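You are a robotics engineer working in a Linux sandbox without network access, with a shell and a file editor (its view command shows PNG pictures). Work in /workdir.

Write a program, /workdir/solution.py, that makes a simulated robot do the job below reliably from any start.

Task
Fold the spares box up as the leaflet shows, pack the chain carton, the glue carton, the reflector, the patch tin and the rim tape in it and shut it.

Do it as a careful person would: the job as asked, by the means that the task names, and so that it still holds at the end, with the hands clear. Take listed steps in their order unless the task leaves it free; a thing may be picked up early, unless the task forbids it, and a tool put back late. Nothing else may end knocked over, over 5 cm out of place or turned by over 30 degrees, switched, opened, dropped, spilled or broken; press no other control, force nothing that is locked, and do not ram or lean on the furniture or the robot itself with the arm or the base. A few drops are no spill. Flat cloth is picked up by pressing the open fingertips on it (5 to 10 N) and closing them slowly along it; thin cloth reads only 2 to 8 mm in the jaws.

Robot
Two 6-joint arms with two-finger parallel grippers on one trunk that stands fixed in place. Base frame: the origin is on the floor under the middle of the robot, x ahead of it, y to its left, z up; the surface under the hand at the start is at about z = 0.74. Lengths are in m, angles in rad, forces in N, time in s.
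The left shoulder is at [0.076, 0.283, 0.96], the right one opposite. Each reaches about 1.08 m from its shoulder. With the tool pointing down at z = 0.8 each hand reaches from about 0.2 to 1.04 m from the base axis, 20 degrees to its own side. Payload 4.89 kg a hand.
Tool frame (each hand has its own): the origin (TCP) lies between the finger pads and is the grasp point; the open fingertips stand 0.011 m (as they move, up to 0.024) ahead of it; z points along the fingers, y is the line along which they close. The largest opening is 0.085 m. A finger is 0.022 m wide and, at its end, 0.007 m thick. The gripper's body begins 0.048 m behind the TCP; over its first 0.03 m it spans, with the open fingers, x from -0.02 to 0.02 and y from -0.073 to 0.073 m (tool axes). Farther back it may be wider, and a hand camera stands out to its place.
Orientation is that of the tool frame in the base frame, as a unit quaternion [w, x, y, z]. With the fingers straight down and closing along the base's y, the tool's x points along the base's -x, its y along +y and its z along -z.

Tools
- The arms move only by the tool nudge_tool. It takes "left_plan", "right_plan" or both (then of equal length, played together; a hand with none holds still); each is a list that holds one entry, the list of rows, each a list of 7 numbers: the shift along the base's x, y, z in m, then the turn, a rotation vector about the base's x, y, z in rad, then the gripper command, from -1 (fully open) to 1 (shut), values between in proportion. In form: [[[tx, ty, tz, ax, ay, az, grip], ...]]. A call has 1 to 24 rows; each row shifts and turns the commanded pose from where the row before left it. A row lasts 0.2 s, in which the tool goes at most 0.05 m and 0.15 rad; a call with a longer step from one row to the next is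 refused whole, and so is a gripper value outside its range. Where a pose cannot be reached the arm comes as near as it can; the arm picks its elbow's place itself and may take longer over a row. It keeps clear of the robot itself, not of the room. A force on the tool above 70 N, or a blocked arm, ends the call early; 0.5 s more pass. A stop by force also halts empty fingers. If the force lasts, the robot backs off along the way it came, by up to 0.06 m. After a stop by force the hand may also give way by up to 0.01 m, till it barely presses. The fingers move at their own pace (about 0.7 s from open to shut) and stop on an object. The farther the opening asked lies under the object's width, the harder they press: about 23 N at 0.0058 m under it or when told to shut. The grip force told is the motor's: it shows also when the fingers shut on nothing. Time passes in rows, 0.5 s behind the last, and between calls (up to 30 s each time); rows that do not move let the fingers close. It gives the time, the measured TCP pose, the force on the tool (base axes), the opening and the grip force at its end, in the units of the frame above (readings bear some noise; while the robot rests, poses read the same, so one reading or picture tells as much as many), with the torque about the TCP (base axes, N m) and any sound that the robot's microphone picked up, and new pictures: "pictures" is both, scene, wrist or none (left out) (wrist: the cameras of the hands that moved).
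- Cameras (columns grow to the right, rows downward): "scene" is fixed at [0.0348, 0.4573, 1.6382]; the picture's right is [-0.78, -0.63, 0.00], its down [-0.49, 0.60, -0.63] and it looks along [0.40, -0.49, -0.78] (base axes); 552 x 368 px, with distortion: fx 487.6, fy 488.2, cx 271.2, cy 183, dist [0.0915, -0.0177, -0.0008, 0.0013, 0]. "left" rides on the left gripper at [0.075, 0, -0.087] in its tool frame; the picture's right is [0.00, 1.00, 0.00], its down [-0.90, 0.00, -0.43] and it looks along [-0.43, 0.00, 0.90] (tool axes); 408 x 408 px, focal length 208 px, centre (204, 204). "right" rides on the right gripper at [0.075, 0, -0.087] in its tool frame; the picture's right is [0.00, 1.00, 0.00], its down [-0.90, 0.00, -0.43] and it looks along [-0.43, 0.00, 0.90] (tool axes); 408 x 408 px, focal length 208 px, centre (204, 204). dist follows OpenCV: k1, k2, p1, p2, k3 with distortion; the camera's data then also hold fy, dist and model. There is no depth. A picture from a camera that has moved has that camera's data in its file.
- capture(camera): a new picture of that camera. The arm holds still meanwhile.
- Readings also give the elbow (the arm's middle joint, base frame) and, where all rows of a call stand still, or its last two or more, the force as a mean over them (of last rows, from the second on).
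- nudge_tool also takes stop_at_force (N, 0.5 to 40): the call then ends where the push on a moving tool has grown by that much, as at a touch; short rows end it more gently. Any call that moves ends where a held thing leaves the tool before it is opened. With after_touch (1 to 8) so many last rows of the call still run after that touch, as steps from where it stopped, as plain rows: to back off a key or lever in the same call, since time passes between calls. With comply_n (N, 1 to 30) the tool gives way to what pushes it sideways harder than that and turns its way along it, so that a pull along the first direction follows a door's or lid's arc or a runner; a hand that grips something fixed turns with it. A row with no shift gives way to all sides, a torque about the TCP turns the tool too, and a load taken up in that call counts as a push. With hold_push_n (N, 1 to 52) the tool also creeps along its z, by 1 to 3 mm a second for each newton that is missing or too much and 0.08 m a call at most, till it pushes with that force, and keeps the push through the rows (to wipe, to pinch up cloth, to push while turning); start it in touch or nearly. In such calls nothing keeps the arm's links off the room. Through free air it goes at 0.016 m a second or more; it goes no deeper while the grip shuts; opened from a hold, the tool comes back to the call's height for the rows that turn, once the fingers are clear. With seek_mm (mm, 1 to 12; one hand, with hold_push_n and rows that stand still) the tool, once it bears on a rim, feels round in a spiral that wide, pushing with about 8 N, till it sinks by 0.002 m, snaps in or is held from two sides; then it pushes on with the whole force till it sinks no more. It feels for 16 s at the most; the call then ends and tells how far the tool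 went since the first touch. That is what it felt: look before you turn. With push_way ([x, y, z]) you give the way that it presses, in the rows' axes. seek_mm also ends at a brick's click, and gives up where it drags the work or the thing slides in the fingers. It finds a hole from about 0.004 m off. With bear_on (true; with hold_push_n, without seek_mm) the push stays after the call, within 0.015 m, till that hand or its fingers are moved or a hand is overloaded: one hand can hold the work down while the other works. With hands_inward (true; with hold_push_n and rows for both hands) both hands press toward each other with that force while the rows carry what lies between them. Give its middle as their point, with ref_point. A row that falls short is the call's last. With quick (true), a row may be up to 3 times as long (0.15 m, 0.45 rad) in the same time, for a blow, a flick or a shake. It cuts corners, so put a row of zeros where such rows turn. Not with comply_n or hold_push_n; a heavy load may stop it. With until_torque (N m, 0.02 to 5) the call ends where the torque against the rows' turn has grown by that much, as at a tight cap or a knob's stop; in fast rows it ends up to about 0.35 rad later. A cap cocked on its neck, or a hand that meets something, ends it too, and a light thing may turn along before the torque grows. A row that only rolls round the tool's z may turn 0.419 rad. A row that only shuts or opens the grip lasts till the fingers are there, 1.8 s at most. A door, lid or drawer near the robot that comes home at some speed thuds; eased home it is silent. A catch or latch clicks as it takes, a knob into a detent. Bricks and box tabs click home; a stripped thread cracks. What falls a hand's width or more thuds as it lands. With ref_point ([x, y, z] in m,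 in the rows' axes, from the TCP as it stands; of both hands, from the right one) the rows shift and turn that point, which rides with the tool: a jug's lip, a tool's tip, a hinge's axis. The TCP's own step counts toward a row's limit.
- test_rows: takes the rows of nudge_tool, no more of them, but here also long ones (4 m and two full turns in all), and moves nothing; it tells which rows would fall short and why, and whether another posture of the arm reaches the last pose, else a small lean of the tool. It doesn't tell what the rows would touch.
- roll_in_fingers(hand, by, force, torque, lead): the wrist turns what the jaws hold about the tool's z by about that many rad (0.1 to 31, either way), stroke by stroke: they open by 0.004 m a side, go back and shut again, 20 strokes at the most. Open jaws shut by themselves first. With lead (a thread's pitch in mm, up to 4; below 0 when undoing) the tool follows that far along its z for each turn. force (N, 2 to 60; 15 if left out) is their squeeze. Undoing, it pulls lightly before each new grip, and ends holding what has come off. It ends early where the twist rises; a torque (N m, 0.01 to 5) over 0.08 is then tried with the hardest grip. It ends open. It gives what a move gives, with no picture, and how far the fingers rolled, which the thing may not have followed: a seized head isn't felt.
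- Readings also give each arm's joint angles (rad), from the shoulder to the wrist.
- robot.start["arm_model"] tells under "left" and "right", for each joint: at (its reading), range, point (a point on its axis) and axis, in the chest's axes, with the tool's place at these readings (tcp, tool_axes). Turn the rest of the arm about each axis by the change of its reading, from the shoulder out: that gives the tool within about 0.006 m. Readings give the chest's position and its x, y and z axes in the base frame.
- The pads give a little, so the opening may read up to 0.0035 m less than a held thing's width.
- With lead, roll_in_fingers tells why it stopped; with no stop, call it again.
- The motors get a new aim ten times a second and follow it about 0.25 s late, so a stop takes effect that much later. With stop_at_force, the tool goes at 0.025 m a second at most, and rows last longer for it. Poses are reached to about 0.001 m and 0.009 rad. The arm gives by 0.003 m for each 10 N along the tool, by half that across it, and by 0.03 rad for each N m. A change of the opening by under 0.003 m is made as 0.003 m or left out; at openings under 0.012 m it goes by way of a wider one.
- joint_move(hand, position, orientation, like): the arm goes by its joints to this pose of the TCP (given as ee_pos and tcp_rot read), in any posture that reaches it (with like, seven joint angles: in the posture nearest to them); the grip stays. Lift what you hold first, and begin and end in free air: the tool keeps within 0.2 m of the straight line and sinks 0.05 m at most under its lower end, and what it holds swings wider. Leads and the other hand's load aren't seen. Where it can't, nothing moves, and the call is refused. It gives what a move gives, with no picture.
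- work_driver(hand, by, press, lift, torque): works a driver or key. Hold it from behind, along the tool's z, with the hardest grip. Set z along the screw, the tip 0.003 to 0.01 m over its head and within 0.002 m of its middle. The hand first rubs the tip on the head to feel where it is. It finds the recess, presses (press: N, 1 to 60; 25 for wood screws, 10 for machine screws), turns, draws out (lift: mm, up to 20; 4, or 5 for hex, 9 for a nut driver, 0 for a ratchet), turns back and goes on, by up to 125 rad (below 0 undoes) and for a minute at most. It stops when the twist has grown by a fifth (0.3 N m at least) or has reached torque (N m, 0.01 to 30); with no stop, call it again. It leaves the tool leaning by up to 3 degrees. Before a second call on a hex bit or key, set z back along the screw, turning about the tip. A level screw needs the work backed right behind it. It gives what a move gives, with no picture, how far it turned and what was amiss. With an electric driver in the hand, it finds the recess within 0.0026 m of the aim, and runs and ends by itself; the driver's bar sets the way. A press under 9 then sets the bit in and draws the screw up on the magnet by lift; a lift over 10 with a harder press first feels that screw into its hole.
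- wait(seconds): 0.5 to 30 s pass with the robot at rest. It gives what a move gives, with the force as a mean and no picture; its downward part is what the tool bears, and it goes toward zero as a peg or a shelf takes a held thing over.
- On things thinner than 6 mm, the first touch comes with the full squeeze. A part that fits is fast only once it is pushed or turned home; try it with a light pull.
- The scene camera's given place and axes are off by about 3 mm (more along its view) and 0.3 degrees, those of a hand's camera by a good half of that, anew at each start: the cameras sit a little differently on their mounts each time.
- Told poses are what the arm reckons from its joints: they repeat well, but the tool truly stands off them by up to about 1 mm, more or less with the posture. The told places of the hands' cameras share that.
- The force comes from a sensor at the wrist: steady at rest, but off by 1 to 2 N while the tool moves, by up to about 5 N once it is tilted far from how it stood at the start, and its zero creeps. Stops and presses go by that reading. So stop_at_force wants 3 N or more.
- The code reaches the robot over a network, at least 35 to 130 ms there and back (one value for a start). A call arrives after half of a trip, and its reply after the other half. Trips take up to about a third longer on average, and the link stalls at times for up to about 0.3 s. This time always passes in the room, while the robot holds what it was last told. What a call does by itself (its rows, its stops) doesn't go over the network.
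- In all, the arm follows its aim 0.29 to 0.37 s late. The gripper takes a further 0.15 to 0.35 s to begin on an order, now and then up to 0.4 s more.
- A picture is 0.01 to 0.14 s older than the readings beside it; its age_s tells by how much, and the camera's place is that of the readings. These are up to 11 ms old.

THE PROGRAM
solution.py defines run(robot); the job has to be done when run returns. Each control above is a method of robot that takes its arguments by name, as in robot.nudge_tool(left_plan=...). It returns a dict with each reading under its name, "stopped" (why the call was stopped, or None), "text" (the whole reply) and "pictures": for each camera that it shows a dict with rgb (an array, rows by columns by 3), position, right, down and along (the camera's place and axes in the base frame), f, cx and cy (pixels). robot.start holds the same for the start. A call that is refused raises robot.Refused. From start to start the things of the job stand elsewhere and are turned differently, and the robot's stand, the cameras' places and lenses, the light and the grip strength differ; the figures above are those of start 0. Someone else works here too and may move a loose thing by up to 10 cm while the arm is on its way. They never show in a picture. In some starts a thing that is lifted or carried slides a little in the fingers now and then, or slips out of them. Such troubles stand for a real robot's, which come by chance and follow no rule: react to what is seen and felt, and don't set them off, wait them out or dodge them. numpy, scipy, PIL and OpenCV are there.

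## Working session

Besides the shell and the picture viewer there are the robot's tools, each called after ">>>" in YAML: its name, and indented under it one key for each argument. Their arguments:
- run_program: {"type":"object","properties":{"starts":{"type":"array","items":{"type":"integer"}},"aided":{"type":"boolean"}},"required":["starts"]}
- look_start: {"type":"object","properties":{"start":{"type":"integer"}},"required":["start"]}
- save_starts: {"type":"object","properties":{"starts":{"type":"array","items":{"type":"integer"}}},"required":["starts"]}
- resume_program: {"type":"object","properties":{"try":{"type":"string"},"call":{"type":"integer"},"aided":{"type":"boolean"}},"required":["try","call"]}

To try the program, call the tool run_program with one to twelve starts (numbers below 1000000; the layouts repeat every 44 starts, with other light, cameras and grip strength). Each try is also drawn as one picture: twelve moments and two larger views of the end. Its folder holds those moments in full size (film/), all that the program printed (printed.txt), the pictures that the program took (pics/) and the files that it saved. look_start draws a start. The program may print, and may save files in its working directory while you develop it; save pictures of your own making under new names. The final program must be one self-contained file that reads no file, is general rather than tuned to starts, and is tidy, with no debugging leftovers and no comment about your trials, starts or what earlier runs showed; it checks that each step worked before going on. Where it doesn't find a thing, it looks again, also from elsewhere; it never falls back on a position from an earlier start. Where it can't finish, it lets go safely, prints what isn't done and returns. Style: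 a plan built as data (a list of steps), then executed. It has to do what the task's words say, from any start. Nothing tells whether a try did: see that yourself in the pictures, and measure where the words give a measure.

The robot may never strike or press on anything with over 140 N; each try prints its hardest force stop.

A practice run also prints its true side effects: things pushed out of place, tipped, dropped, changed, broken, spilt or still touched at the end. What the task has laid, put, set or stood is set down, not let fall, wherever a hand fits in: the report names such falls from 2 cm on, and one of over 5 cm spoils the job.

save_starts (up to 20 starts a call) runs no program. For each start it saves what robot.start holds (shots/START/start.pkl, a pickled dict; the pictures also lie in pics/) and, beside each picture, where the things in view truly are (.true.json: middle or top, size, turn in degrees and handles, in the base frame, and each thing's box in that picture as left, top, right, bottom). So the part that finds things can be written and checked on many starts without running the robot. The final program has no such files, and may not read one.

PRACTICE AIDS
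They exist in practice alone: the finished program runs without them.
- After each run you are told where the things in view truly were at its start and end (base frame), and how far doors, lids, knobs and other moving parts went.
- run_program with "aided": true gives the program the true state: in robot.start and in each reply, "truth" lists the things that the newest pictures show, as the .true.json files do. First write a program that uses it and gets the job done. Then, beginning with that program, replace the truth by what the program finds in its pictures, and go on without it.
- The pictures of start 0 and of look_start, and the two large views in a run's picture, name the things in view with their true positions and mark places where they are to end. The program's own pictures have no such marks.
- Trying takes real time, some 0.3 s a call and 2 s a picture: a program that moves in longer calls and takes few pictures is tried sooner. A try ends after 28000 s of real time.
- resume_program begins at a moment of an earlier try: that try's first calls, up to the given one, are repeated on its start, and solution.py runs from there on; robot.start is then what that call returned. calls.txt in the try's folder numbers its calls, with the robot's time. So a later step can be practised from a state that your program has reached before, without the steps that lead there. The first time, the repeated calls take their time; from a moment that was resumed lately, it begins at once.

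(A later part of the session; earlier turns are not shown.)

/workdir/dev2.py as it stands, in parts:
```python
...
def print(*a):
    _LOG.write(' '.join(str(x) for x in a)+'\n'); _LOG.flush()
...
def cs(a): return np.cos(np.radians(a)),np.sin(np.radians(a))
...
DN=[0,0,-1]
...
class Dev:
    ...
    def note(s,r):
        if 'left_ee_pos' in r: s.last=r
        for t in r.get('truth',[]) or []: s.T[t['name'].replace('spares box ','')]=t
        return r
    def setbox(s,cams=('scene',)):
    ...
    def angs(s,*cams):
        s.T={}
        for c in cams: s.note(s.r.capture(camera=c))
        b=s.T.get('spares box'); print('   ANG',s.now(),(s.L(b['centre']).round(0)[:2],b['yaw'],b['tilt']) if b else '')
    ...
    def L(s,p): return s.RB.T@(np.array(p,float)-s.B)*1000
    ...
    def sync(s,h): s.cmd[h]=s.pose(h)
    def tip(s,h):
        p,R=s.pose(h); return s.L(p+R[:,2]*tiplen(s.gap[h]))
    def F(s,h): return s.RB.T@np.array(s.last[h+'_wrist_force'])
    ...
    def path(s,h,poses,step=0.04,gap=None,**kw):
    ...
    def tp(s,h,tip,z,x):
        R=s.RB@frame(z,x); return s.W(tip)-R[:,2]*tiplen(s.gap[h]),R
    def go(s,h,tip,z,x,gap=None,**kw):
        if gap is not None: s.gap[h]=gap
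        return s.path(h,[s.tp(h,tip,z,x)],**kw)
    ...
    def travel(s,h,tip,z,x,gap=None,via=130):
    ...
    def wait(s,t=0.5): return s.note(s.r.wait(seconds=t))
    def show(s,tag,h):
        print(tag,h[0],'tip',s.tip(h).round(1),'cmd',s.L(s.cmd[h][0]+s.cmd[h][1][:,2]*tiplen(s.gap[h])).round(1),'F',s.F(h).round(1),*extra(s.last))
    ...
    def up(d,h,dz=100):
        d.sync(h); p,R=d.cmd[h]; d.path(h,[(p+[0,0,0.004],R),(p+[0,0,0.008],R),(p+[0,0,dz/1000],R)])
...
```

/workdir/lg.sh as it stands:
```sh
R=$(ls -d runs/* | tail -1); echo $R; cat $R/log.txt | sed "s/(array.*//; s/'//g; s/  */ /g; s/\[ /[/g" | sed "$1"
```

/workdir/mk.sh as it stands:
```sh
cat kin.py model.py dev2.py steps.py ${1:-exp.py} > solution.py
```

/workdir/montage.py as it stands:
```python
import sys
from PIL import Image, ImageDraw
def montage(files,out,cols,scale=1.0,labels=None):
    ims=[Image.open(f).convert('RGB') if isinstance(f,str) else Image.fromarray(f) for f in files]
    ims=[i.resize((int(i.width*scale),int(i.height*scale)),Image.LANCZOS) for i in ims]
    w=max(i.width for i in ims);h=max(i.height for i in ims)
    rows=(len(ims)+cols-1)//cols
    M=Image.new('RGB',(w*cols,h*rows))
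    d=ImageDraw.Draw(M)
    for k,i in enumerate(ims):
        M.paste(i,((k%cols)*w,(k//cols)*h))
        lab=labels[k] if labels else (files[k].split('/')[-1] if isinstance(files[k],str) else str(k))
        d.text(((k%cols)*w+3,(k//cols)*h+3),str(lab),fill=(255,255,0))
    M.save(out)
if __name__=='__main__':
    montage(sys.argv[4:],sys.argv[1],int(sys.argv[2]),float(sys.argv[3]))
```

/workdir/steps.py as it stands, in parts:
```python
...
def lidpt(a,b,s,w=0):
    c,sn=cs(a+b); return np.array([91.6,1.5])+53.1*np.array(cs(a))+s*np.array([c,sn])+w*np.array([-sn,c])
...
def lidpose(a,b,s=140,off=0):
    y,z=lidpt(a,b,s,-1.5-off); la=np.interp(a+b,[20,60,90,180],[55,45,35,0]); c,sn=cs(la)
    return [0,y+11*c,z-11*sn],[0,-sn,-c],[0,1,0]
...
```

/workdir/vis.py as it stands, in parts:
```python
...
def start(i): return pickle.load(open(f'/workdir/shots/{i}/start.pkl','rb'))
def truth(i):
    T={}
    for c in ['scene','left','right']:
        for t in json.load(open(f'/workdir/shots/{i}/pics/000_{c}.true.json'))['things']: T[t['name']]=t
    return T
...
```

>>> resume_program:
  try: "029_start31"
  call: 337
  aided: true

```text
start 31: the program ran to its end; ended at 567 s after 44 calls; force stops 0; side effects: spares box is still touched; picture: runs/030_start31/film.png
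truly, at the start (base frame, m): spares box middle [0.499, -0.082, 0.741], turned -175.0 degrees; chain carton middle [0.712, 0.32, 0.76], turned -58.0 degrees; spares box inside top [0.499, -0.084, 0.743], turned -175.0 degrees; glue carton middle [0.652, 0.283, 0.759], turned -65.0 degrees; reflector middle [0.574, 0.293, 0.758], turned -56.0 degrees; patch tin middle [0.6, 0.208, 0.758], turned -51.0 degrees; rim tape middle [0.511, 0.245, 0.757], turned -61.0 degrees; spares box left side middle [0.627, -0.072, 0.741], turned to 0.0 degrees (shut 90.0, open 0.0); spares board middle [0.613, 0.266, 0.744], turned -61.0 degrees; spares box back wall middle [0.509, -0.2, 0.741], turned to -0.0 degrees (shut 90.0, open 0.0); spares box left back ear middle [0.636, -0.189, 0.741], turned to 0.0 degrees (shut 90.0, open 0.0); spares box front wall middle [0.49, 0.036, 0.741], turned to -0.0 degrees (shut 90.0, open 0.0); spares box left front ear middle [0.618, 0.045, 0.741], turned to -0.0 degrees (shut 90.0, open 0.0); box leaflet middle [0.825, -0.149, 0.873], turned -84.0 degrees; spares box wall top middle [0.487, 0.066, 0.741], turned to -0.0 degrees (shut 90.0, open 0.0); spares box right side middle [0.372, -0.092, 0.741], turned to 0.0 degrees (shut 90.0, open 0.0)
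truly, at the end (base frame, m): spares box middle [0.498, -0.081, 0.741], turned -176.0 degrees; chain carton middle [0.712, 0.32, 0.76], turned -58.0 degrees; spares box inside top [0.498, -0.083, 0.743], turned -176.0 degrees; glue carton middle [0.652, 0.283, 0.759], turned -65.0 degrees; patch tin middle [0.6, 0.208, 0.758], turned -51.0 degrees; spares box inner wall middle [0.492, 0.003, 0.769], turned to 93.4 degrees (shut 90.0, open 0.0); spares box left back ear middle [0.577, -0.165, 0.768], turned to 87.1 degrees (shut 90.0, open 0.0); spares box left side middle [0.6, -0.074, 0.768], turned to 89.0 degrees (shut 90.0, open 0.0); spares box right side middle [0.396, -0.089, 0.768], turned to 89.0 degrees (shut 90.0, open 0.0); spares box right back ear middle [0.432, -0.177, 0.768], turned to 85.2 degrees (shut 90.0, open 0.0); spares box back wall middle [0.507, -0.199, 0.744], turned to 5.4 degrees (shut 90.0, open 0.0); spares box lid flap middle [0.522, -0.394, 0.775], turned to 97.9 degrees (shut 90.0, open 0.0); spares box lid middle [0.515, -0.311, 0.75], turned to -3.1 degrees (shut 90.0, open 0.0); spares box right lid wing middle [0.417, -0.321, 0.77], turned to 85.3 degrees (shut 90.0, open 0.0); spares box left lid wing middle [0.614, -0.307, 0.77], turned to 86.2 degrees (shut 90.0, open 0.0); box leaflet middle [0.825, -0.149, 0.873], turned -84.0 degrees
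truly, parts that move: spares box left side turns from 90 (shut) to 0 (open) degrees: 0 at the start, 0 to 89 on the way, 89 at the end; spares box back wall turns from 90 (shut) to 0 (open) degrees: -0 at the start, -0.1 to 40.2 on the way, 5.4 at the end; spares box left back ear turns from 90 (shut) to 0 (open) degrees: 0 at the start, 0 to 87.3 on the way, 87.1 at the end; spares box front wall turns from 90 (shut) to 0 (open) degrees: -0 at the start, -0 to 89.5 on the way, 89.5 at the end; spares box left front ear turns from 90 (shut) to 0 (open) degrees: -0 at the start, -0 to 89.6 on the way, 89.6 at the end; spares box wall top turns from 90 (shut) to 0 (open) degrees: -0 at the start, -0 to 86.3 on the way, 85.8 at the end; spares box right side turns from 90 (shut) to 0 (open) degrees: 0 at the start, 0 to 89 on the way, 89 at the end; spares box inner wall turns from 90 (shut) to 0 (open) degrees: 92.9 at the start, 92.9 to 93.4 on the way, 93.4 at the end
```

```bash
cd /workdir; sh lg.sh "s/\(iw\|lbe\|rbe\|ls\|rs\|fw\|wt\|lfe\|rfe\): [0-9.]*,\? \?//g"
```

```text
runs/030_start31
BOX [0.498 -0.0812] -175.6 tilt 0 {bw: 4.4, lf: 93.9, l: -2.6, rlw: 85.3, llw: 86.3}
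0.0029
lift r tip [0.2 225.5 182.1] cmd [-0. 225.2 182.8] F [-0.7 -0.2 -0.2]
 ANG {lf: 91.7, l: 10.8, bw: 40.2, llw: 86.3, rlw: 85.3} 
 ANG {bw: 7.6, l: -3.0, llw: 86.2, rlw: 85.3, lf: 93.9} 
 ANG {lf: 148.5, l: -4.4, bw: 3.5, llw: 86.2, rlw: 85.3} 
45 r tip [0.7 240.2 124.7] cmd [0. 239.8 125. ] F [0.5 1.1 -4.3]
 ANG {bw: 5.3, lf: 97.9, l: -3.1, llw: 86.2, rlw: 85.3} 
70 r tip [0.7 174.9 171.3] cmd [-0. 174.4 171.9] F [0.4 1.5 -2.9]
 ANG {bw: 5.3, l: -3.1, rlw: 85.3, llw: 86.2} 
90 r tip [0.5 112.4 187.5] cmd [0. 112.1 187.4] F [0.2 1.8 -3.2]
 ANG {bw: 5.3, l: -3.1, rlw: 85.3, llw: 86.2} 
107 r tip [1.3 62.2 183.9] cmd [0. 61.8 183.7] F [0.2 0.8 -2.6]
 ANG {bw: 5.3, l: -3.1, llw: 86.2} 
 ANG {bw: 5.4, lf: 97.9, l: -3.1, rlw: 85.3, llw: 86.2} 
```

View /workdir/runs/030_start31/film.png

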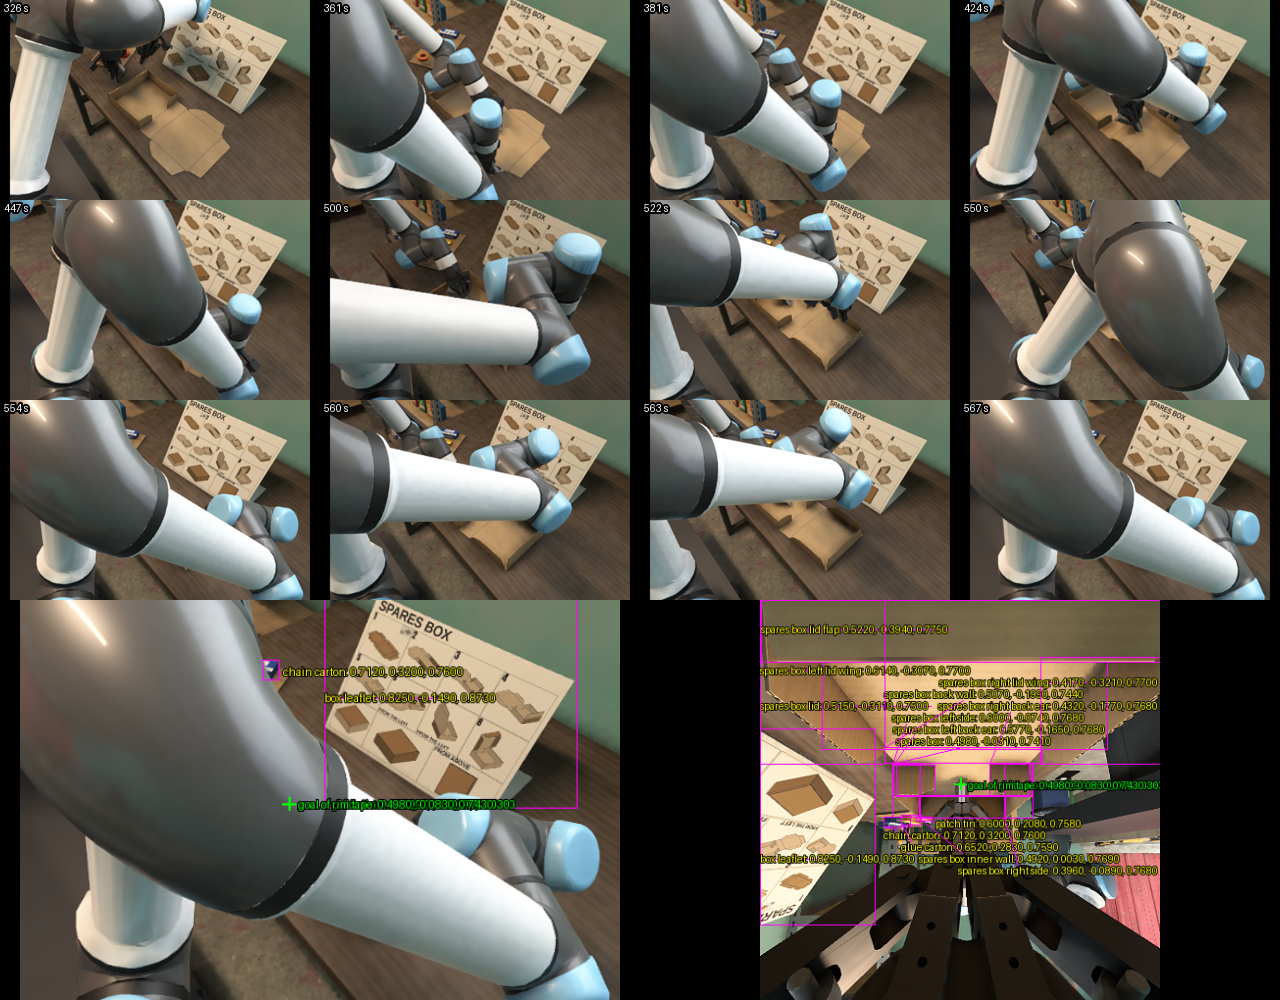

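```bash
cd /workdir; tail -3 runs/030_start31/calls.txt | cut -c1-150
cat >> steps.py <<'E'
def wing_up(d,h,a0=3,top=88):
    def pose(a,b,w=24):
        y,z=lidpt(a,b,90,w); c,s=cs(a+b-40); return [99,y,z],[0,s,-c],[0,c,s]
    d.travel(h,*pose(a0,-1),gap=0.03,via=110)
    d.go(h,*pose(a0,-1),gap=0); d.wait(); print(d.last[h+'_finger_gap'])
    for lo,hi in((a0+2,45),(48,70),(73,top)):
        d.path(h,[d.tp(h,*pose(a*0.92,a*0.08)) for a in np.linspace(lo,hi,10)],step=0.012); d.show(hi,h); d.angs(h,'left')
    d.go(h,*pose(top*0.92,top*0.08),gap=0.04); d.wait(); d.angs(h,'left')
    p,z,x=pose(top*0.92,top*0.08); d.go(h,np.array(p)+[40,0,120],z,x); d.angs(h,'left','scene')
E
cat > exp.py <<'E'
def main(robot,d):
    d.setbox(('scene','left','right'))
    h='right'
    d.travel(h,[60,380,200],DN,[1,0,0],via=200)
    wing_up(d,h)
E
sh mk.sh
```

```text
379 566.4 s capture
380 566.5 s capture
381 566.8 s capture
```

>>> resume_program:
  try: "030_start31"
  call: 381
  aided: true

```text
start 31: the program ran to its end; ended at 598 s after 27 calls; force stops 0; side effects: spares box is still touched; picture: runs/031_start31/film.png
truly, at the start (base frame, m): spares box middle [0.499, -0.082, 0.741], turned -175.0 degrees; chain carton middle [0.712, 0.32, 0.76], turned -58.0 degrees; spares box inside top [0.499, -0.084, 0.743], turned -175.0 degrees; glue carton middle [0.652, 0.283, 0.759], turned -65.0 degrees; reflector middle [0.574, 0.293, 0.758], turned -56.0 degrees; patch tin middle [0.6, 0.208, 0.758], turned -51.0 degrees; rim tape middle [0.511, 0.245, 0.757], turned -61.0 degrees; spares box left side middle [0.627, -0.072, 0.741], turned to 0.0 degrees (shut 90.0, open 0.0); spares board middle [0.613, 0.266, 0.744], turned -61.0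 degrees; spares box back wall middle [0.509, -0.2, 0.741], turned to -0.0 degrees (shut 90.0, open 0.0); spares box left back ear middle [0.636, -0.189, 0.741], turned to 0.0 degrees (shut 90.0, open 0.0); spares box front wall middle [0.49, 0.036, 0.741], turned to -0.0 degrees (shut 90.0, open 0.0); spares box left front ear middle [0.618, 0.045, 0.741], turned to -0.0 degrees (shut 90.0, open 0.0); box leaflet middle [0.825, -0.149, 0.873], turned -84.0 degrees; spares box wall top middle [0.487, 0.066, 0.741], turned to -0.0 degrees (shut 90.0, open 0.0); spares box right side middle [0.372, -0.092, 0.741], turned to 0.0 degrees (shut 90.0, open 0.0)
truly, at the end (base frame, m): spares box middle [0.498, -0.081, 0.741], turned -176.0 degrees; chain carton middle [0.712, 0.32, 0.76], turned -58.0 degrees; spares box inside top [0.498, -0.083, 0.743], turned -176.0 degrees; glue carton middle [0.652, 0.283, 0.759], turned -65.0 degrees; spares box inner wall middle [0.492, 0.003, 0.769], turned to 93.5 degrees (shut 90.0, open 0.0); spares box back wall middle [0.506, -0.198, 0.749], turned to 17.6 degrees (shut 90.0, open 0.0); spares box left back ear middle [0.576, -0.166, 0.768], turned to 87.5 degrees (shut 90.0, open 0.0); spares box left side middle [0.599, -0.074, 0.768], turned to 89.0 degrees (shut 90.0, open 0.0); spares box right side middle [0.396, -0.088, 0.768], turned to 89.0 degrees (shut 90.0, open 0.0); spares box right back ear middle [0.431, -0.177, 0.768], turned to 85.3 degrees (shut 90.0, open 0.0); spares box front wall middle [0.491, 0.01, 0.768], turned to 89.5 degrees (shut 90.0, open 0.0); spares box wall top middle [0.492, 0.007, 0.795], turned to 85.7 degrees (shut 90.0, open 0.0); spares box lid middle [0.513, -0.307, 0.78], turned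 to -2.6 degrees (shut 90.0, open 0.0); spares box left lid wing middle [0.611, -0.298, 0.801], turned to 86.2 degrees (shut 90.0, open 0.0); spares box right lid wing middle [0.414, -0.311, 0.801], turned to 85.5 degrees (shut 90.0, open 0.0); spares box lid flap middle [0.518, -0.381, 0.822], turned to 97.7 degrees (shut 90.0, open 0.0)
truly, parts that move: spares box left side turns from 90 (shut) to 0 (open) degrees: 0 at the start, 0 to 89 on the way, 89 at the end; spares box back wall turns from 90 (shut) to 0 (open) degrees: -0 at the start, -0 to 81.9 on the way, 17.6 at the end; spares box left back ear turns from 90 (shut) to 0 (open) degrees: 0 at the start, 0 to 89 on the way, 87.5 at the end; spares box front wall turns from 90 (shut) to 0 (open) degrees: -0 at the start, -0 to 89.5 on the way, 89.5 at the end; spares box left front ear turns from 90 (shut) to 0 (open) degrees: -0 at the start, -0 to -0 on the way, -0 at the end; spares box wall top turns from 90 (shut) to 0 (open) degrees: -0 at the start, -0 to 85.7 on the way, 85.7 at the end; spares box right side turns from 90 (shut) to 0 (open) degrees: 0 at the start, 0 to 89 on the way, 89 at the end; spares box right back ear turns from 90 (shut) to 0 (open) degrees: 85 at the start, 85 to 89 on the way, 85.3 at the end
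```

```bash
cd /workdir; cat > lh.sh <<'E'
sh lg.sh "s/\b\(iw\|lbe\|rbe\|ls\|rs\|fw\|wt\|lfe\|rfe\): [0-9.]*,\? \?//g"
E
sh lh.sh
```

```text
runs/031_start31
BOX [0.4981 -0.0812] -175.7 tilt 0 {bw: 5.4, lf: 97.9, l: -3.1, rlw: 85.3, llw: 86.2, }
0.0029
45 r tip [98.5 178.4 116.5] cmd [99. 178.1 117.2] F [-3.4 0.6 -4.4]
 ANG {rlw: 89.2, bw: 42.3, l: 3.4, lf: 97.9, llw: 86.2} 
70 r tip [98.8 122.7 141.9] cmd [99. 122.8 142.2] F [-3. 1.9 0.4]
 ANG {rlw: 89.1, bw: 65.6, l: 5.1, lf: 97.9, llw: 86.2} 
88 r tip [98.5 79.6 144.6] cmd [99. 79.1 144.7] F [-2.6 2.6 1.3]
 ANG {rlw: 89.3, bw: 81.9, l: 6.6, lf: 97.9, llw: 86.2} 
 ANG {bw: 17.6, rlw: 85.5, l: -2.6, llw: 86.2, lf: 97.7} 
 ANG {bw: 17.6, l: -2.6, llw: 86.2, rlw: 85.5, lf: 97.7, } 
```

```bash
cd /workdir; tail -1 runs/031_start31/calls.txt | cut -c1-150; python3 -c "
from vis import *
T=truth(31)
for n in ['chain carton','glue carton','reflector','patch tin','rim tape','spares box inside']: print(T[n])
"
cat >> steps.py <<'E'
PACK=[('glue carton',(-43,7),26,20,[1,0,0]),('reflector',(-42,-42),36,18,[0,-1,0]),('rim tape',(-38,52),50,17,[0,-1,0]),('chain carton',(40,-28),46,22,[0,-1,0]),('patch tin',(38,51),52,19,[0,-1,0])]
def pack(d,h='left'):
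    d.travel(h,[-120,-330,200],DN,[1,0,0],via=200,gap=0.06)
    for n,P,w,ht,xt in PACK:
        d.note(d.r.capture(camera=h)); t=d.T[n]; c=d.L(t['centre']); a=np.radians(t['yaw']); x=d.RB.T@[np.cos(a),np.sin(a),0]
        if x[0]<0: x=-x
        d.travel(h,[c[0],c[1],14],DN,x,gap=(w+18)/1000,via=110)
        d.gap[h]=w/1000; d.go(h,[c[0],c[1],14],DN,x); d.wait(); f0=d.F(h); d.gap[h]=(w-7)/1000; d.go(h,[c[0],c[1],14],DN,x); d.wait()
        d.go(h,[c[0],c[1],110],DN,x); d.wait(1); print(n,d.last[h+'_finger_gap'],d.last[h+'_gripper_force'],(d.F(h)-f0).round(2))
        d.travel(h,[*P,14],DN,xt,via=110)
        d.go(h,[*P,4],DN,xt,step=0.002,stop_at_force=4); d.show('set',h); d.sync(h); z=d.tip(h)[2]
        d.go(h,[*P,z+0.5],DN,xt,gap=(w+7)/1000); d.wait(); d.go(h,[*P,110],DN,xt)
        d.note(d.r.capture(camera=h)); t=d.T[n]; print(d.L(t['centre']).round(1),t['yaw']); d.angs(h)
        d.travel(h,[-120,-330,200],DN,[1,0,0],via=200,gap=0.06)
E
cat > exp.py <<'E'
def main(robot,d):
    d.setbox(('scene','left','right'))
    d.travel('right',[60,420,250],DN,[1,0,0],via=250,gap=0)
    d.up('left'); pack(d)
E
sh mk.sh
```

```text
408 597.7 s capture
{'name': 'chain carton', 'centre': [0.712, 0.32, 0.76], 'size': [0.09, 0.046, 0.022], 'yaw': -58.0, 'tilt': 0, 'foot_top_z': [0.749, 0.771], 'box': [361, 201, 408, 238]}
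{'name': 'glue carton', 'centre': [0.652, 0.283, 0.759], 'size': [0.086, 0.026, 0.02], 'yaw': -65.0, 'tilt': 0, 'foot_top_z': [0.749, 0.769], 'box': [355, 180, 406, 209]}
{'name': 'reflector', 'centre': [0.574, 0.293, 0.758], 'size': [0.064, 0.036, 0.018], 'yaw': -56.0, 'tilt': 0, 'foot_top_z': [0.749, 0.767], 'box': [378, 143, 408, 174]}
{'name': 'patch tin', 'centre': [0.6, 0.208, 0.758], 'size': [0.052, 0.052, 0.019], 'yaw': -51.0, 'tilt': 0, 'foot_top_z': [0.749, 0.768], 'box': [336, 157, 368, 185]}
{'name': 'rim tape', 'centre': [0.511, 0.245, 0.757], 'size': [0.05, 0.05, 0.017], 'yaw': -61.0, 'tilt': 0, 'foot_top_z': [0.749, 0.766], 'box': [369, 109, 405, 139]}
{'name': 'spares box inside', 'top': [0.499, -0.084, 0.743], 'size': [0.176, 0.146], 'yaw': -175.0}
```

>>> resume_program:
  try: "031_start31"
  call: 408
  aided: true

```text
start 31: the program ran to its end; ended at 768 s after 113 calls; force stops 0; side effects: none; picture: runs/032_start31/film.png
truly, at the start (base frame, m): spares box middle [0.499, -0.082, 0.741], turned -175.0 degrees; chain carton middle [0.712, 0.32, 0.76], turned -58.0 degrees; spares box inside top [0.499, -0.084, 0.743], turned -175.0 degrees; glue carton middle [0.652, 0.283, 0.759], turned -65.0 degrees; reflector middle [0.574, 0.293, 0.758], turned -56.0 degrees; patch tin middle [0.6, 0.208, 0.758], turned -51.0 degrees; rim tape middle [0.511, 0.245, 0.757], turned -61.0 degrees; spares box left side middle [0.627, -0.072, 0.741], turned to 0.0 degrees (shut 90.0, open 0.0); spares board middle [0.613, 0.266, 0.744], turned -61.0 degrees; spares box back wall middle [0.509, -0.2, 0.741], turned to -0.0 degrees (shut 90.0, open 0.0); spares box left back ear middle [0.636, -0.189, 0.741], turned to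 0.0 degrees (shut 90.0, open 0.0); spares box front wall middle [0.49, 0.036, 0.741], turned to -0.0 degrees (shut 90.0, open 0.0); spares box left front ear middle [0.618, 0.045, 0.741], turned to -0.0 degrees (shut 90.0, open 0.0); box leaflet middle [0.825, -0.149, 0.873], turned -84.0 degrees; spares box wall top middle [0.487, 0.066, 0.741], turned to -0.0 degrees (shut 90.0, open 0.0); spares box right side middle [0.372, -0.092, 0.741], turned to 0.0 degrees (shut 90.0, open 0.0)
truly, at the end (base frame, m): spares box middle [0.498, -0.081, 0.741], turned -176.0 degrees; chain carton middle [0.455, -0.056, 0.754], turned -86.0 degrees; spares box inside top [0.498, -0.083, 0.743], turned -176.0 degrees; glue carton middle [0.541, -0.085, 0.753], turned 4.0 degrees; reflector middle [0.536, -0.037, 0.752], turned -86.0 degrees; patch tin middle [0.463, -0.135, 0.752], turned -86.0 degrees; rim tape middle [0.539, -0.131, 0.751], turned -86.0 degrees; spares board middle [0.613, 0.266, 0.744], turned -61.0 degrees; spares box lid flap middle [0.518, -0.381, 0.824], turned to 97.7 degrees (shut 90.0, open 0.0); spares box right lid wing middle [0.415, -0.311, 0.802], turned to 85.4 degrees (shut 90.0, open 0.0); spares box lid middle [0.513, -0.307, 0.781], turned to -2.6 degrees (shut 90.0, open 0.0); spares box wall top middle [0.492, 0.007, 0.795], turned to 85.7 degrees (shut 90.0, open 0.0); spares box left lid wing middle [0.611, -0.298, 0.802], turned to 86.2 degrees (shut 90.0, open 0.0); spares box inner wall middle [0.492, 0.003, 0.769], turned to 93.5 degrees (shut 90.0, open 0.0); spares box left side middle [0.6, -0.075, 0.768], turned to 89.0 degrees (shut 90.0, open 0.0); spares box back wall middle [0.506, -0.198, 0.75], turned to 18.0 degrees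 (shut 90.0, open 0.0)
truly, parts that move: spares box left side turns from 90 (shut) to 0 (open) degrees: 0 at the start, 0 to 89 on the way, 89 at the end; spares box back wall turns from 90 (shut) to 0 (open) degrees: -0 at the start, -0 to 81.9 on the way, 18 at the end; spares box left back ear turns from 90 (shut) to 0 (open) degrees: 0 at the start, 0 to 89 on the way, 87.5 at the end; spares box front wall turns from 90 (shut) to 0 (open) degrees: -0 at the start, -0 to 89.5 on the way, 89.5 at the end; spares box left front ear turns from 90 (shut) to 0 (open) degrees: -0 at the start, -0 to -0 on the way, -0 at the end; spares box wall top turns from 90 (shut) to 0 (open) degrees: -0 at the start, -0 to 85.7 on the way, 85.7 at the end; spares box right side turns from 90 (shut) to 0 (open) degrees: 0 at the start, 0 to 89 on the way, 89 at the end; spares box inner wall turns from 90 (shut) to 0 (open) degrees: 93.4 at the start, 93.4 to 93.5 on the way, 93.5 at the end
```

```bash
cd /workdir; sh lh.sh
```

```text
runs/032_start31
BOX [0.4976 -0.0812] -176.0 tilt 0 {bw: 17.6, l: -2.6, llw: 86.2, rlw: 85.5, lf: 97.7}
glue carton 0.0256 21.6 [0.58 -0.34 -0.8 ]
set l tip [-43.4 6.9 7.2] cmd [-42.8 6.9 7.1] F [-0.2 0.7 1.2]
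[-43. 6.8 13. ] 4.0
 ANG {bw: 18.0, lf: 97.7, llw: 86.2, l: -2.6, rlw: 85.4} 
reflector 0.036 28.6 [0.2 -0.01 0.3 ]
set l tip [-41.9 -42.3 6.2] cmd [-42. -42. 6.2] F [-0.2 0. -1. ]
[-41.4 -41.4 12. ] -86.0
 ANG {bw: 18.0, lf: 97.7, llw: 86.2, l: -2.6} 
rim tape 0.05 21.9 [0.42 0.27 0.3 ]
set l tip [-37.9 51.9 7.1] cmd [-38.3 51.6 7. ] F [-0.5 0. 0.4]
[-37.8 52.6 11. ] -86.0
 ANG {bw: 18.0, llw: 86.2, l: -2.6} 
chain carton 0.0461 30.1 [-0.54 -0.56 -3.1 ]
set l tip [39.7 -28. 7.5] cmd [39.7 -28. 7.5] F [-0.4 0.4 -2.9]
[40.7 -28.1 14. ] -86.0
 ANG {bw: 18.0, lf: 97.7, rlw: 85.4} 
patch tin 0.0524 21.4 [0.01 0.1 0.4 ]
set l tip [37.5 51.4 7.5] cmd [38.2 50.9 7.4] F [0.1 -0. -0.7]
[38.3 51.3 12. ] -86.0
 ANG {bw: 18.0, rlw: 85.4} 
```

```bash
cd /workdir; tail -1 runs/032_start31/calls.txt | cut -c1-150
cat > exp.py <<'E'
def main(robot,d):
    d.setbox(('scene','left','right'))
    h='right'
    d.travel('left',[0,-300,170],[0,0.8,-1],[0,1,0],via=170,gap=0)
    p,z,x=lidpose(17,0,150,8)
    d.travel(h,[0,350,32],z,x,via=200,gap=0)
    d.go(h,p,z,x,step=0.01); d.angs(h,'left')
    def S(seq,step=0.012): d.path(h,[d.tp(h,*lidpose(a,b,150)) for a,b in seq],step=step); d.show(seq[-1],h); d.angs(h,'left')
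    S([(a*0.92,a*0.08) for a in np.linspace(20,95,20)])
    S([(90,b) for b in np.linspace(12,50,10)])
    S([(90,b) for b in np.linspace(53,70,6)])
    for b in(74,77,80,84,88,90,91): S([(90,b)],0.004)
    d.wait(3)
    p,z,x=lidpose(90,90,150)
    for dz in(5,15,30,60,120): d.go(h,np.array(p)+[0,0,dz],z,x,step=0.004); d.angs(h,'left')
    d.wait(10); d.angs(h,'left','scene')
E
sh mk.sh
```

```text
521 767.5 s nudge_tool
```

>>> resume_program:
  try: "032_start31"
  call: 521
  aided: true

```text
start 31: the program ran to its end; ended at 835 s after 61 calls; force stops 0; side effects: none; picture: runs/033_start31/film.png
truly, at the start (base frame, m): spares box middle [0.499, -0.082, 0.741], turned -175.0 degrees; chain carton middle [0.712, 0.32, 0.76], turned -58.0 degrees; spares box inside top [0.499, -0.084, 0.743], turned -175.0 degrees; glue carton middle [0.652, 0.283, 0.759], turned -65.0 degrees; reflector middle [0.574, 0.293, 0.758], turned -56.0 degrees; patch tin middle [0.6, 0.208, 0.758], turned -51.0 degrees; rim tape middle [0.511, 0.245, 0.757], turned -61.0 degrees; spares box left side middle [0.627, -0.072, 0.741], turned to 0.0 degrees (shut 90.0, open 0.0); spares board middle [0.613, 0.266, 0.744], turned -61.0 degrees; spares box back wall middle [0.509, -0.2, 0.741], turned to -0.0 degrees (shut 90.0, open 0.0); spares box left back ear middle [0.636, -0.189, 0.741], turned to 0.0 degrees (shut 90.0, open 0.0); spares box front wall middle [0.49, 0.036, 0.741], turned to -0.0 degrees (shut 90.0, open 0.0); spares box left front ear middle [0.618, 0.045, 0.741], turned to -0.0 degrees (shut 90.0, open 0.0); box leaflet middle [0.825, -0.149, 0.873], turned -84.0 degrees; spares box wall top middle [0.487, 0.066, 0.741],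 turned to -0.0 degrees (shut 90.0, open 0.0); spares box right side middle [0.372, -0.092, 0.741], turned to 0.0 degrees (shut 90.0, open 0.0)
truly, at the end (base frame, m): spares box inside top [0.498, -0.083, 0.743], turned -176.0 degrees; spares box wall top middle [0.492, 0.007, 0.795], turned to 85.6 degrees (shut 90.0, open 0.0); spares box lid middle [0.498, -0.086, 0.793], turned to 90.3 degrees (shut 90.0, open 0.0); spares box lid flap middle [0.493, -0.003, 0.77], turned to 97.3 degrees (shut 90.0, open 0.0); spares box inner wall middle [0.492, 0.003, 0.769], turned to 93.6 degrees (shut 90.0, open 0.0); spares box front wall middle [0.492, 0.01, 0.768], turned to 89.5 degrees (shut 90.0, open 0.0); spares box left lid wing middle [0.596, -0.076, 0.773], turned to 88.0 degrees (shut 90.0, open 0.0); spares box right lid wing middle [0.401, -0.089, 0.773], turned to 88.0 degrees (shut 90.0, open 0.0); spares box left side middle [0.6, -0.074, 0.768], turned to 89.3 degrees (shut 90.0, open 0.0); spares box right side middle [0.397, -0.088, 0.768], turned to 89.3 degrees (shut 90.0, open 0.0); spares box back wall middle [0.504, -0.173, 0.768], turned to 90.4 degrees (shut 90.0, open 0.0); spares board middle [0.613, 0.266, 0.744], turned -61.0 degrees; box leaflet middle [0.825, -0.149, 0.873], turned -84.0 degrees
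truly, parts that move: spares box left side turns from 90 (shut) to 0 (open) degrees: 0 at the start, 0 to 89.3 on the way, 89.3 at the end; spares box back wall turns from 90 (shut) to 0 (open) degrees: -0 at the start, -0 to 90.5 on the way, 90.4 at the end; spares box left back ear turns from 90 (shut) to 0 (open) degrees: 0 at the start, 0 to 89.4 on the way, 89.4 at the end; spares box front wall turns from 90 (shut) to 0 (open) degrees: -0 at the start, -0 to 89.5 on the way, 89.5 at the end; spares box left front ear turns from 90 (shut) to 0 (open) degrees: -0 at the start, -0 to -0 on the way, -0 at the end; spares box wall top turns from 90 (shut) to 0 (open) degrees: -0 at the start, -0 to 85.7 on the way, 85.6 at the end; spares box right side turns from 90 (shut) to 0 (open) degrees: 0 at the start, 0 to 89.3 on the way, 89.3 at the end; spares box inner wall turns from 90 (shut) to 0 (open) degrees: 93.5 at the start, 93.5 to 93.6 on the way, 93.6 at the end
```

```bash
cd /workdir; sh lh.sh
```

```text
runs/033_start31
BOX [0.498 -0.0814] -176.3 tilt 0 {lf: 97.7, rlw: 85.4, l: -2.6, llw: 86.2, bw: 18.0, }
 ANG {lf: 97.7, l: -2.6, bw: 18.8, } 
(np.float64(87.4), np.float64(7.6000000000000005)) r tip [-0.4 92.6 198.1] cmd [0. 91.6 198.1] F [0. 1.7 -2.7]
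 ANG {lf: 97.7, l: 7.8, llw: 86.2, rlw: 85.4, bw: 87.1, } 
(90, np.float64(50.0)) r tip [-0.3 -10.9 149.6] cmd [-0. -11.7 149.2] F [-1.3 1.6 -0.6]
 ANG {l: 49.1, llw: 86.3, rlw: 86.3, bw: 90.5, lf: 97.7} 
(90, np.float64(70.0)) r tip [-0.1 -37.1 106. ] cmd [0. -37.9 105.8] F [-0.7 1. 0.3]
 ANG {lf: 97.7, l: 69.2, llw: 87.4, rlw: 87.4, } 
(90, 74) r tip [-0.3 -40.1 97.2] cmd [-0. -41.2 96.2] F [0.2 0.2 0.3]
 ANG {lf: 97.7, l: 73.0, llw: 87.5, rlw: 87.5, } 
(90, 77) r tip [-0.4 -42.1 89.7] cmd [0. -43.3 88.8] F [-0.3 0.5 1. ]
 ANG {lf: 97.7, l: 76.1, llw: 87.6, rlw: 87.6, } 
(90, 80) r tip [-0.3 -43.9 82. ] cmd [-0. -44.9 81.4] F [-0.8 0.3 -0.1]
 ANG {lf: 97.7, l: 79.1, llw: 87.6, rlw: 87.6, } 
(90, 84) r tip [-0.4 -45.4 71.7] cmd [-0. -46.4 71.3] F [-0.4 0.4 0.1]
 ANG {lf: 97.7, l: 83.2, llw: 87.7, rlw: 87.7, } 
(90, 88) r tip [-0.3 -46.1 61.6] cmd [-0. -47.3 61.2] F [-1.4 0.6 0.8]
 ANG {lf: 97.7, l: 87.3, llw: 87.9, rlw: 87.9, } 
(90, 90) r tip [-0.1 -46.4 57. ] cmd [0. -47.4 56.1] F [-0.5 0.2 0.8]
 ANG {l: 89.1, lf: 97.7, llw: 87.9, rlw: 87.9, } 
(90, 91) r tip [-0.4 -46.1 54.4] cmd [0. -47.4 53.5] F [-0.4 0.3 1.9]
 ANG {l: 90.2, lf: 97.4, llw: 88.0, rlw: 88.0, } 
 ANG {l: 90.3, llw: 88.0, rlw: 88.0, } 
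 ANG {l: 90.3, llw: 88.0, rlw: 88.0, } 
 ANG {l: 90.3, llw: 88.0, rlw: 88.0, } 
 ANG {l: 90.3, llw: 88.0, rlw: 88.0, } 
 ANG {l: 90.3, lf: 97.3, llw: 88.0, rlw: 88.0, bw: 90.4} 
 ANG {l: 90.3, lf: 97.3, llw: 88.0, rlw: 88.0, bw: 90.4} 
```

View /workdir/runs/033_start31/film.png

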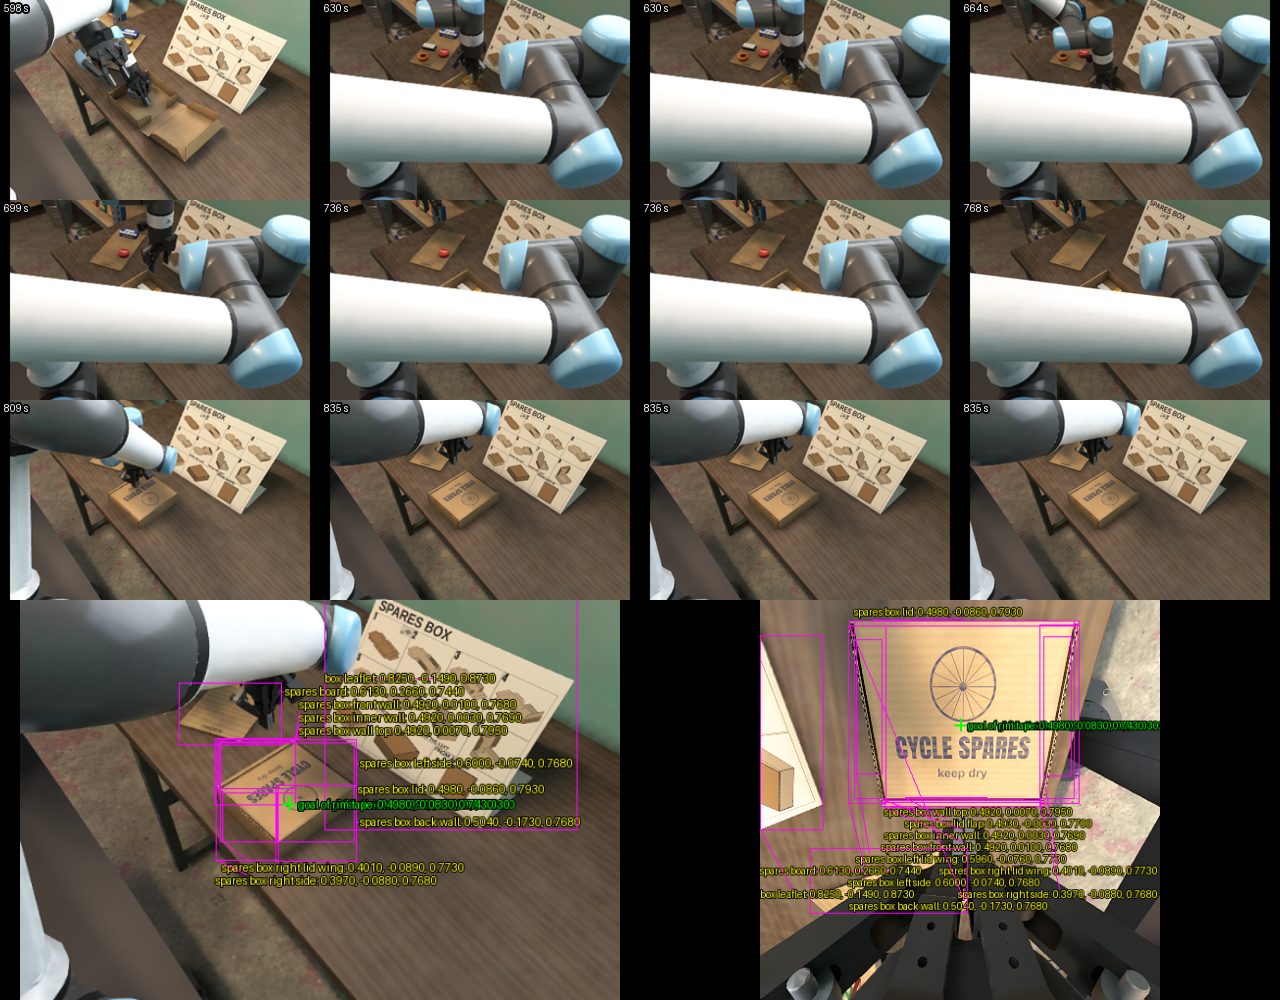

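```bash
cd /workdir
grep -n -i "heard" -r runs/033_start31/*.txt | head; sed -n 556,570p runs/033_start31/calls.txt; ls runs/033_start31/pics | tail -5
```

```text
556 806.3 s capture
557 807.5 s nudge_tool
558 807.6 s capture
559 807.7 s capture
560 808.7 s nudge_tool
561 808.8 s capture
562 809.0 s capture
563 812.6 s wait
564 813.8 s nudge_tool
565 813.9 s capture
566 814.0 s capture
567 815.4 s nudge_tool
568 815.5 s capture
569 815.7 s capture
570 817.2 s nudge_tool
638_right.png
639_left.json
639_left.png
640_scene.json
640_scene.png
```

```bash
cd /workdir
python3 montage.py tmp/m.png 5 0.62 $(for i in 0 3 7 11 14 19 22 26 30 35 38 41 9 17 28; do echo shots/$i/pics/000_right.png; done)
```

```text
(no output)
```

View /workdir/tmp/m.png

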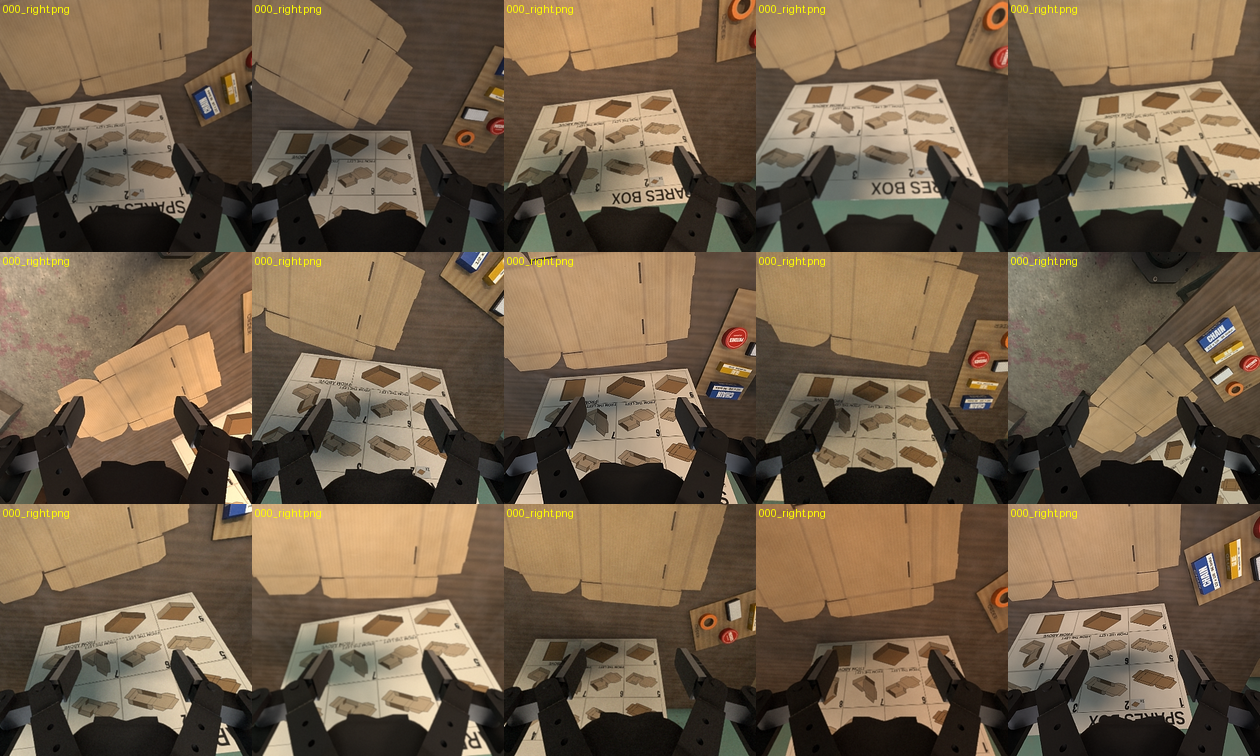

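```bash
cd /workdir; for r in 026 028; do sed -n '/^def main/,$p' runs/${r}_start31/solution.py; done; cat tmp/c2.py | head -40; python3 -c "
from vis import *
import numpy as np
print(set(truth(i)['spares box']['centre'][2] for i in range(44)))
S=start(0); print(S.keys()); print(S['arm_model']['left']['range'])
for i in range(44):
  T=truth(i); b=T['spares box']; a=np.radians(b['yaw']); R=np.array([[np.cos(a),np.sin(a)],[-np.sin(a),np.cos(a)]])
  f=lambda n:(list(((R@(np.array(T[n]['centre'][:2])-b['centre'][:2]))*1000).round().astype(int).tolist()),int((T[n]['yaw']-b['yaw']+180)%360-180)) if n in T else None
  print(i,b['centre'][:2],int(b['yaw']%360),'leaf',f('box leaflet'),'board',f('spares board'), np.round(start(i)['chest position'],2).tolist() if i<3 else '')
"
```

```text
def main(robot,d):
    d.setbox()
    d.park('right')
    d.hold('left',[0,-45],[0,0.8,-1],[0,1,0])
    side(d,'right',1,10,top=154); side(d,'right',-1,10,top=154)
    d.brace('left',(0,0))
    ear3(d,'right',1,1); ear3(d,'right',-1,1)
    d.park('right'); d.up('left'); d.park('left'); d.setbox(('scene','left','right'))
    d.hold('right',[0,60],[0,-0.8,-1],[0,-1,0])
    ear3(d,'left',1,-1); ear3(d,'left',-1,-1)
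    d.travel('left',[0,-200,100],DN,[0,-1,0]); d.angs('left','right','scene')
    curl(d,'left')
def main(robot,d):
    d.setbox(('scene','left','right'))
    tuck(d,'left')
import sys; sys.path.insert(0,'.')
from vis import *
for i in range(44):
    T=truth(i); b=T['spares box']; yaw=np.radians(b['yaw']); R=np.array([[np.cos(yaw),-np.sin(yaw)],[np.sin(yaw),np.cos(yaw)]])
    def gap(name,pts,d):
        if name not in T: return None
        o=T[name]; y=np.radians(o['yaw']); Q=np.array([[np.cos(y),-np.sin(y)],[np.sin(y),np.cos(y)]]); out=[]
        for p in pts:
            for s in range(0,200,2):
                w=np.array(b['centre'][:2])+R@(np.array(p)+s*np.array(d))/1000
                if (np.abs(Q.T@(w-o['centre'][:2]))<np.array(o['size'][:2])/2).all(): break
            out.append(s)
        return out
    print(i,gap('spares board',[(x,-203) for x in(-85,0,85)],(0,-1)),gap('box leaflet',[(-155,y) for y in(-120,10,120,240)],(-1,0)),end=' | ')
{0.741}
dict_keys(['stopped', 'text', 'time', 'left_ee_pos', 'left_tcp_rot', 'left_wrist_force', 'left_moment', 'left_finger_gap', 'left_gripper_force', 'left_joint angles', 'left_elbow', 'right_ee_pos', 'right_tcp_rot', 'right_wrist_force', 'right_moment', 'right_finger_gap', 'right_gripper_force', 'right_joint angles', 'right_elbow', 'chest position', 'chest axes', 'pictures', 'arm_model'])
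[[-2.96706, 2.96706], [-1.65806, 1.95477], [0.0, 0.0], [0.03491, 2.86234], [-1.15192, 4.76475], [-2.96706, 2.96706], [-3.05433, 3.05433]]
0 [0.391, -0.084] 193 leaf ([-261, 151], 83) board ([-206, -302], 19) [0.0, -0.0, 0.96]
1 [0.41, -0.248] 197 leaf ([-312, 123], 75) board ([-212, -332], 69) [-0.0, 0.0, 0.96]
2 [0.529, -0.237] 149 leaf ([-256, -171], 118) board ([86, -435], 33) [-0.0, -0.0, 0.96]
3 [0.521, -0.223] 149 leaf ([-244, -176], 121) board ([123, -461], -72) 
4 [0.466, -0.292] 195 leaf ([-294, 61], 79) board ([-221, -369], -102) 
5 [0.4, -0.154] 201 leaf ([-326, 124], 77) board ([-199, -394], 61) 
6 [0.383, -0.193] 170 leaf ([-305, -25], 109) board ([29, -387], -170) 
7 [0.358, -0.118] 188 leaf ([-337, 78], 89) board ([-92, -393], -175) 
8 [0.479, -0.218] 197 leaf ([-304, 70], 79) board ([-258, -340], 73) 
9 [0.425, -0.044] 175 leaf ([-384, 102], 95) board ([-173, -350], -155) 
10 [0.396, -0.201] 169 leaf ([-298, 9], 105) board ([-64, -341], -114) 
11 [0.36, -0.083] 197 leaf ([-291, 123], 75) board ([-219, -322], 153) 
12 [0.453, -0.112] 178 leaf ([-268, -97], 98) board ([47, -415], 165) 
13 [0.438, -0.156] 189 leaf ([-345, 124], 85) board ([-198, -322], 158) 
14 [0.453, -0.174] 184 leaf ([-268, 28], 93) board ([10, -332], -73) 
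15 [0.485, -0.085] 180 leaf ([-280, 85], 90) board None 
16 [0.434, -0.179] 171 leaf ([-294, -56], 95) board ([-37, -369], -80) 
17 [0.51, -0.267] 189 leaf ([-342, 23], 85) board ([-134, -424], -148) 
18 [0.553, -0.1] 169 leaf None board ([11, -326], 73) 
19 [0.791, -0.238] 207 leaf None board ([61, -429], 176) 
20 [0.446, -0.214] 156 leaf ([-328, -108], 124) board ([151, -351], -13) 
21 [0.399, -0.151] 183 leaf ([-350, 74], 87) board ([-193, -326], -84) 
22 [0.419, -0.101] 162 leaf ([-242, -172], 101) board ([145, -395], -12) 
23 [0.509, -0.221] 157 leaf ([-277, -119], 112) board ([-8, -426], -99) 
24 [0.486, -0.238] 170 leaf ([-280, -104], 104) board ([15, -457], 56) 
25 [0.412, -0.235] 168 leaf ([-319, -119], 108) board ([-73, -482], -149) 
26 [0.458, -0.136] 186 leaf ([-275, 3], 89) board ([-155, -349], 76) 
27 [0.389, -0.268] 164 leaf ([-286, -92], 105) board ([82, -371], 51) 
28 [0.401, -0.049] 186 leaf ([-286, 49], 89) board ([-89, -376], 20) 
29 [0.402, -0.195] 166 leaf ([-308, -55], 104) board ([33, -398], -129) 
30 [0.458, 0.007] 171 leaf ([-312, 33], 95) board None 
31 [0.499, -0.082] 185 leaf ([-319, 95], 91) board ([-144, -337], 114) 
32 [0.4, -0.153] 179 leaf ([-311, -16], 79) board ([-183, -379], -102) 
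33 [0.446, -0.26] 168 leaf ([-344, -10], 113) board ([-131, -376], -86) 
34 [0.347, -0.215] 197 leaf ([-325, 61], 78) board ([-220, -366], -15) 
35 [0.727, -0.173] 226 leaf None board ([-94, -298], -95) 
36 [0.515, -0.098] 167 leaf ([-285, -6], 100) board ([61, -310], -98) 
37 [0.327, -0.226] 177 leaf ([-356, -134], 92) board ([-93, -407], 10) 
38 [0.355, -0.115] 195 leaf ([-335, 11], 88) board ([-85, -405], -9) 
39 [0.513, -0.11] 183 leaf ([-284, 81], 89) board ([-119, -322], 85) 
40 [0.566, -0.248] 177 leaf None board ([5, -402], 165) 
41 [0.507, -0.269] 181 leaf ([-289, 7], 99) board ([-48, -396], 118) 
42 [0.446, -0.182] 191 leaf ([-267, 146], 88) board ([-89, -337], -69) 
43 [0.431, -0.101] 165 leaf ([-315, -56], 103) board ([42, -406], 146) 
```

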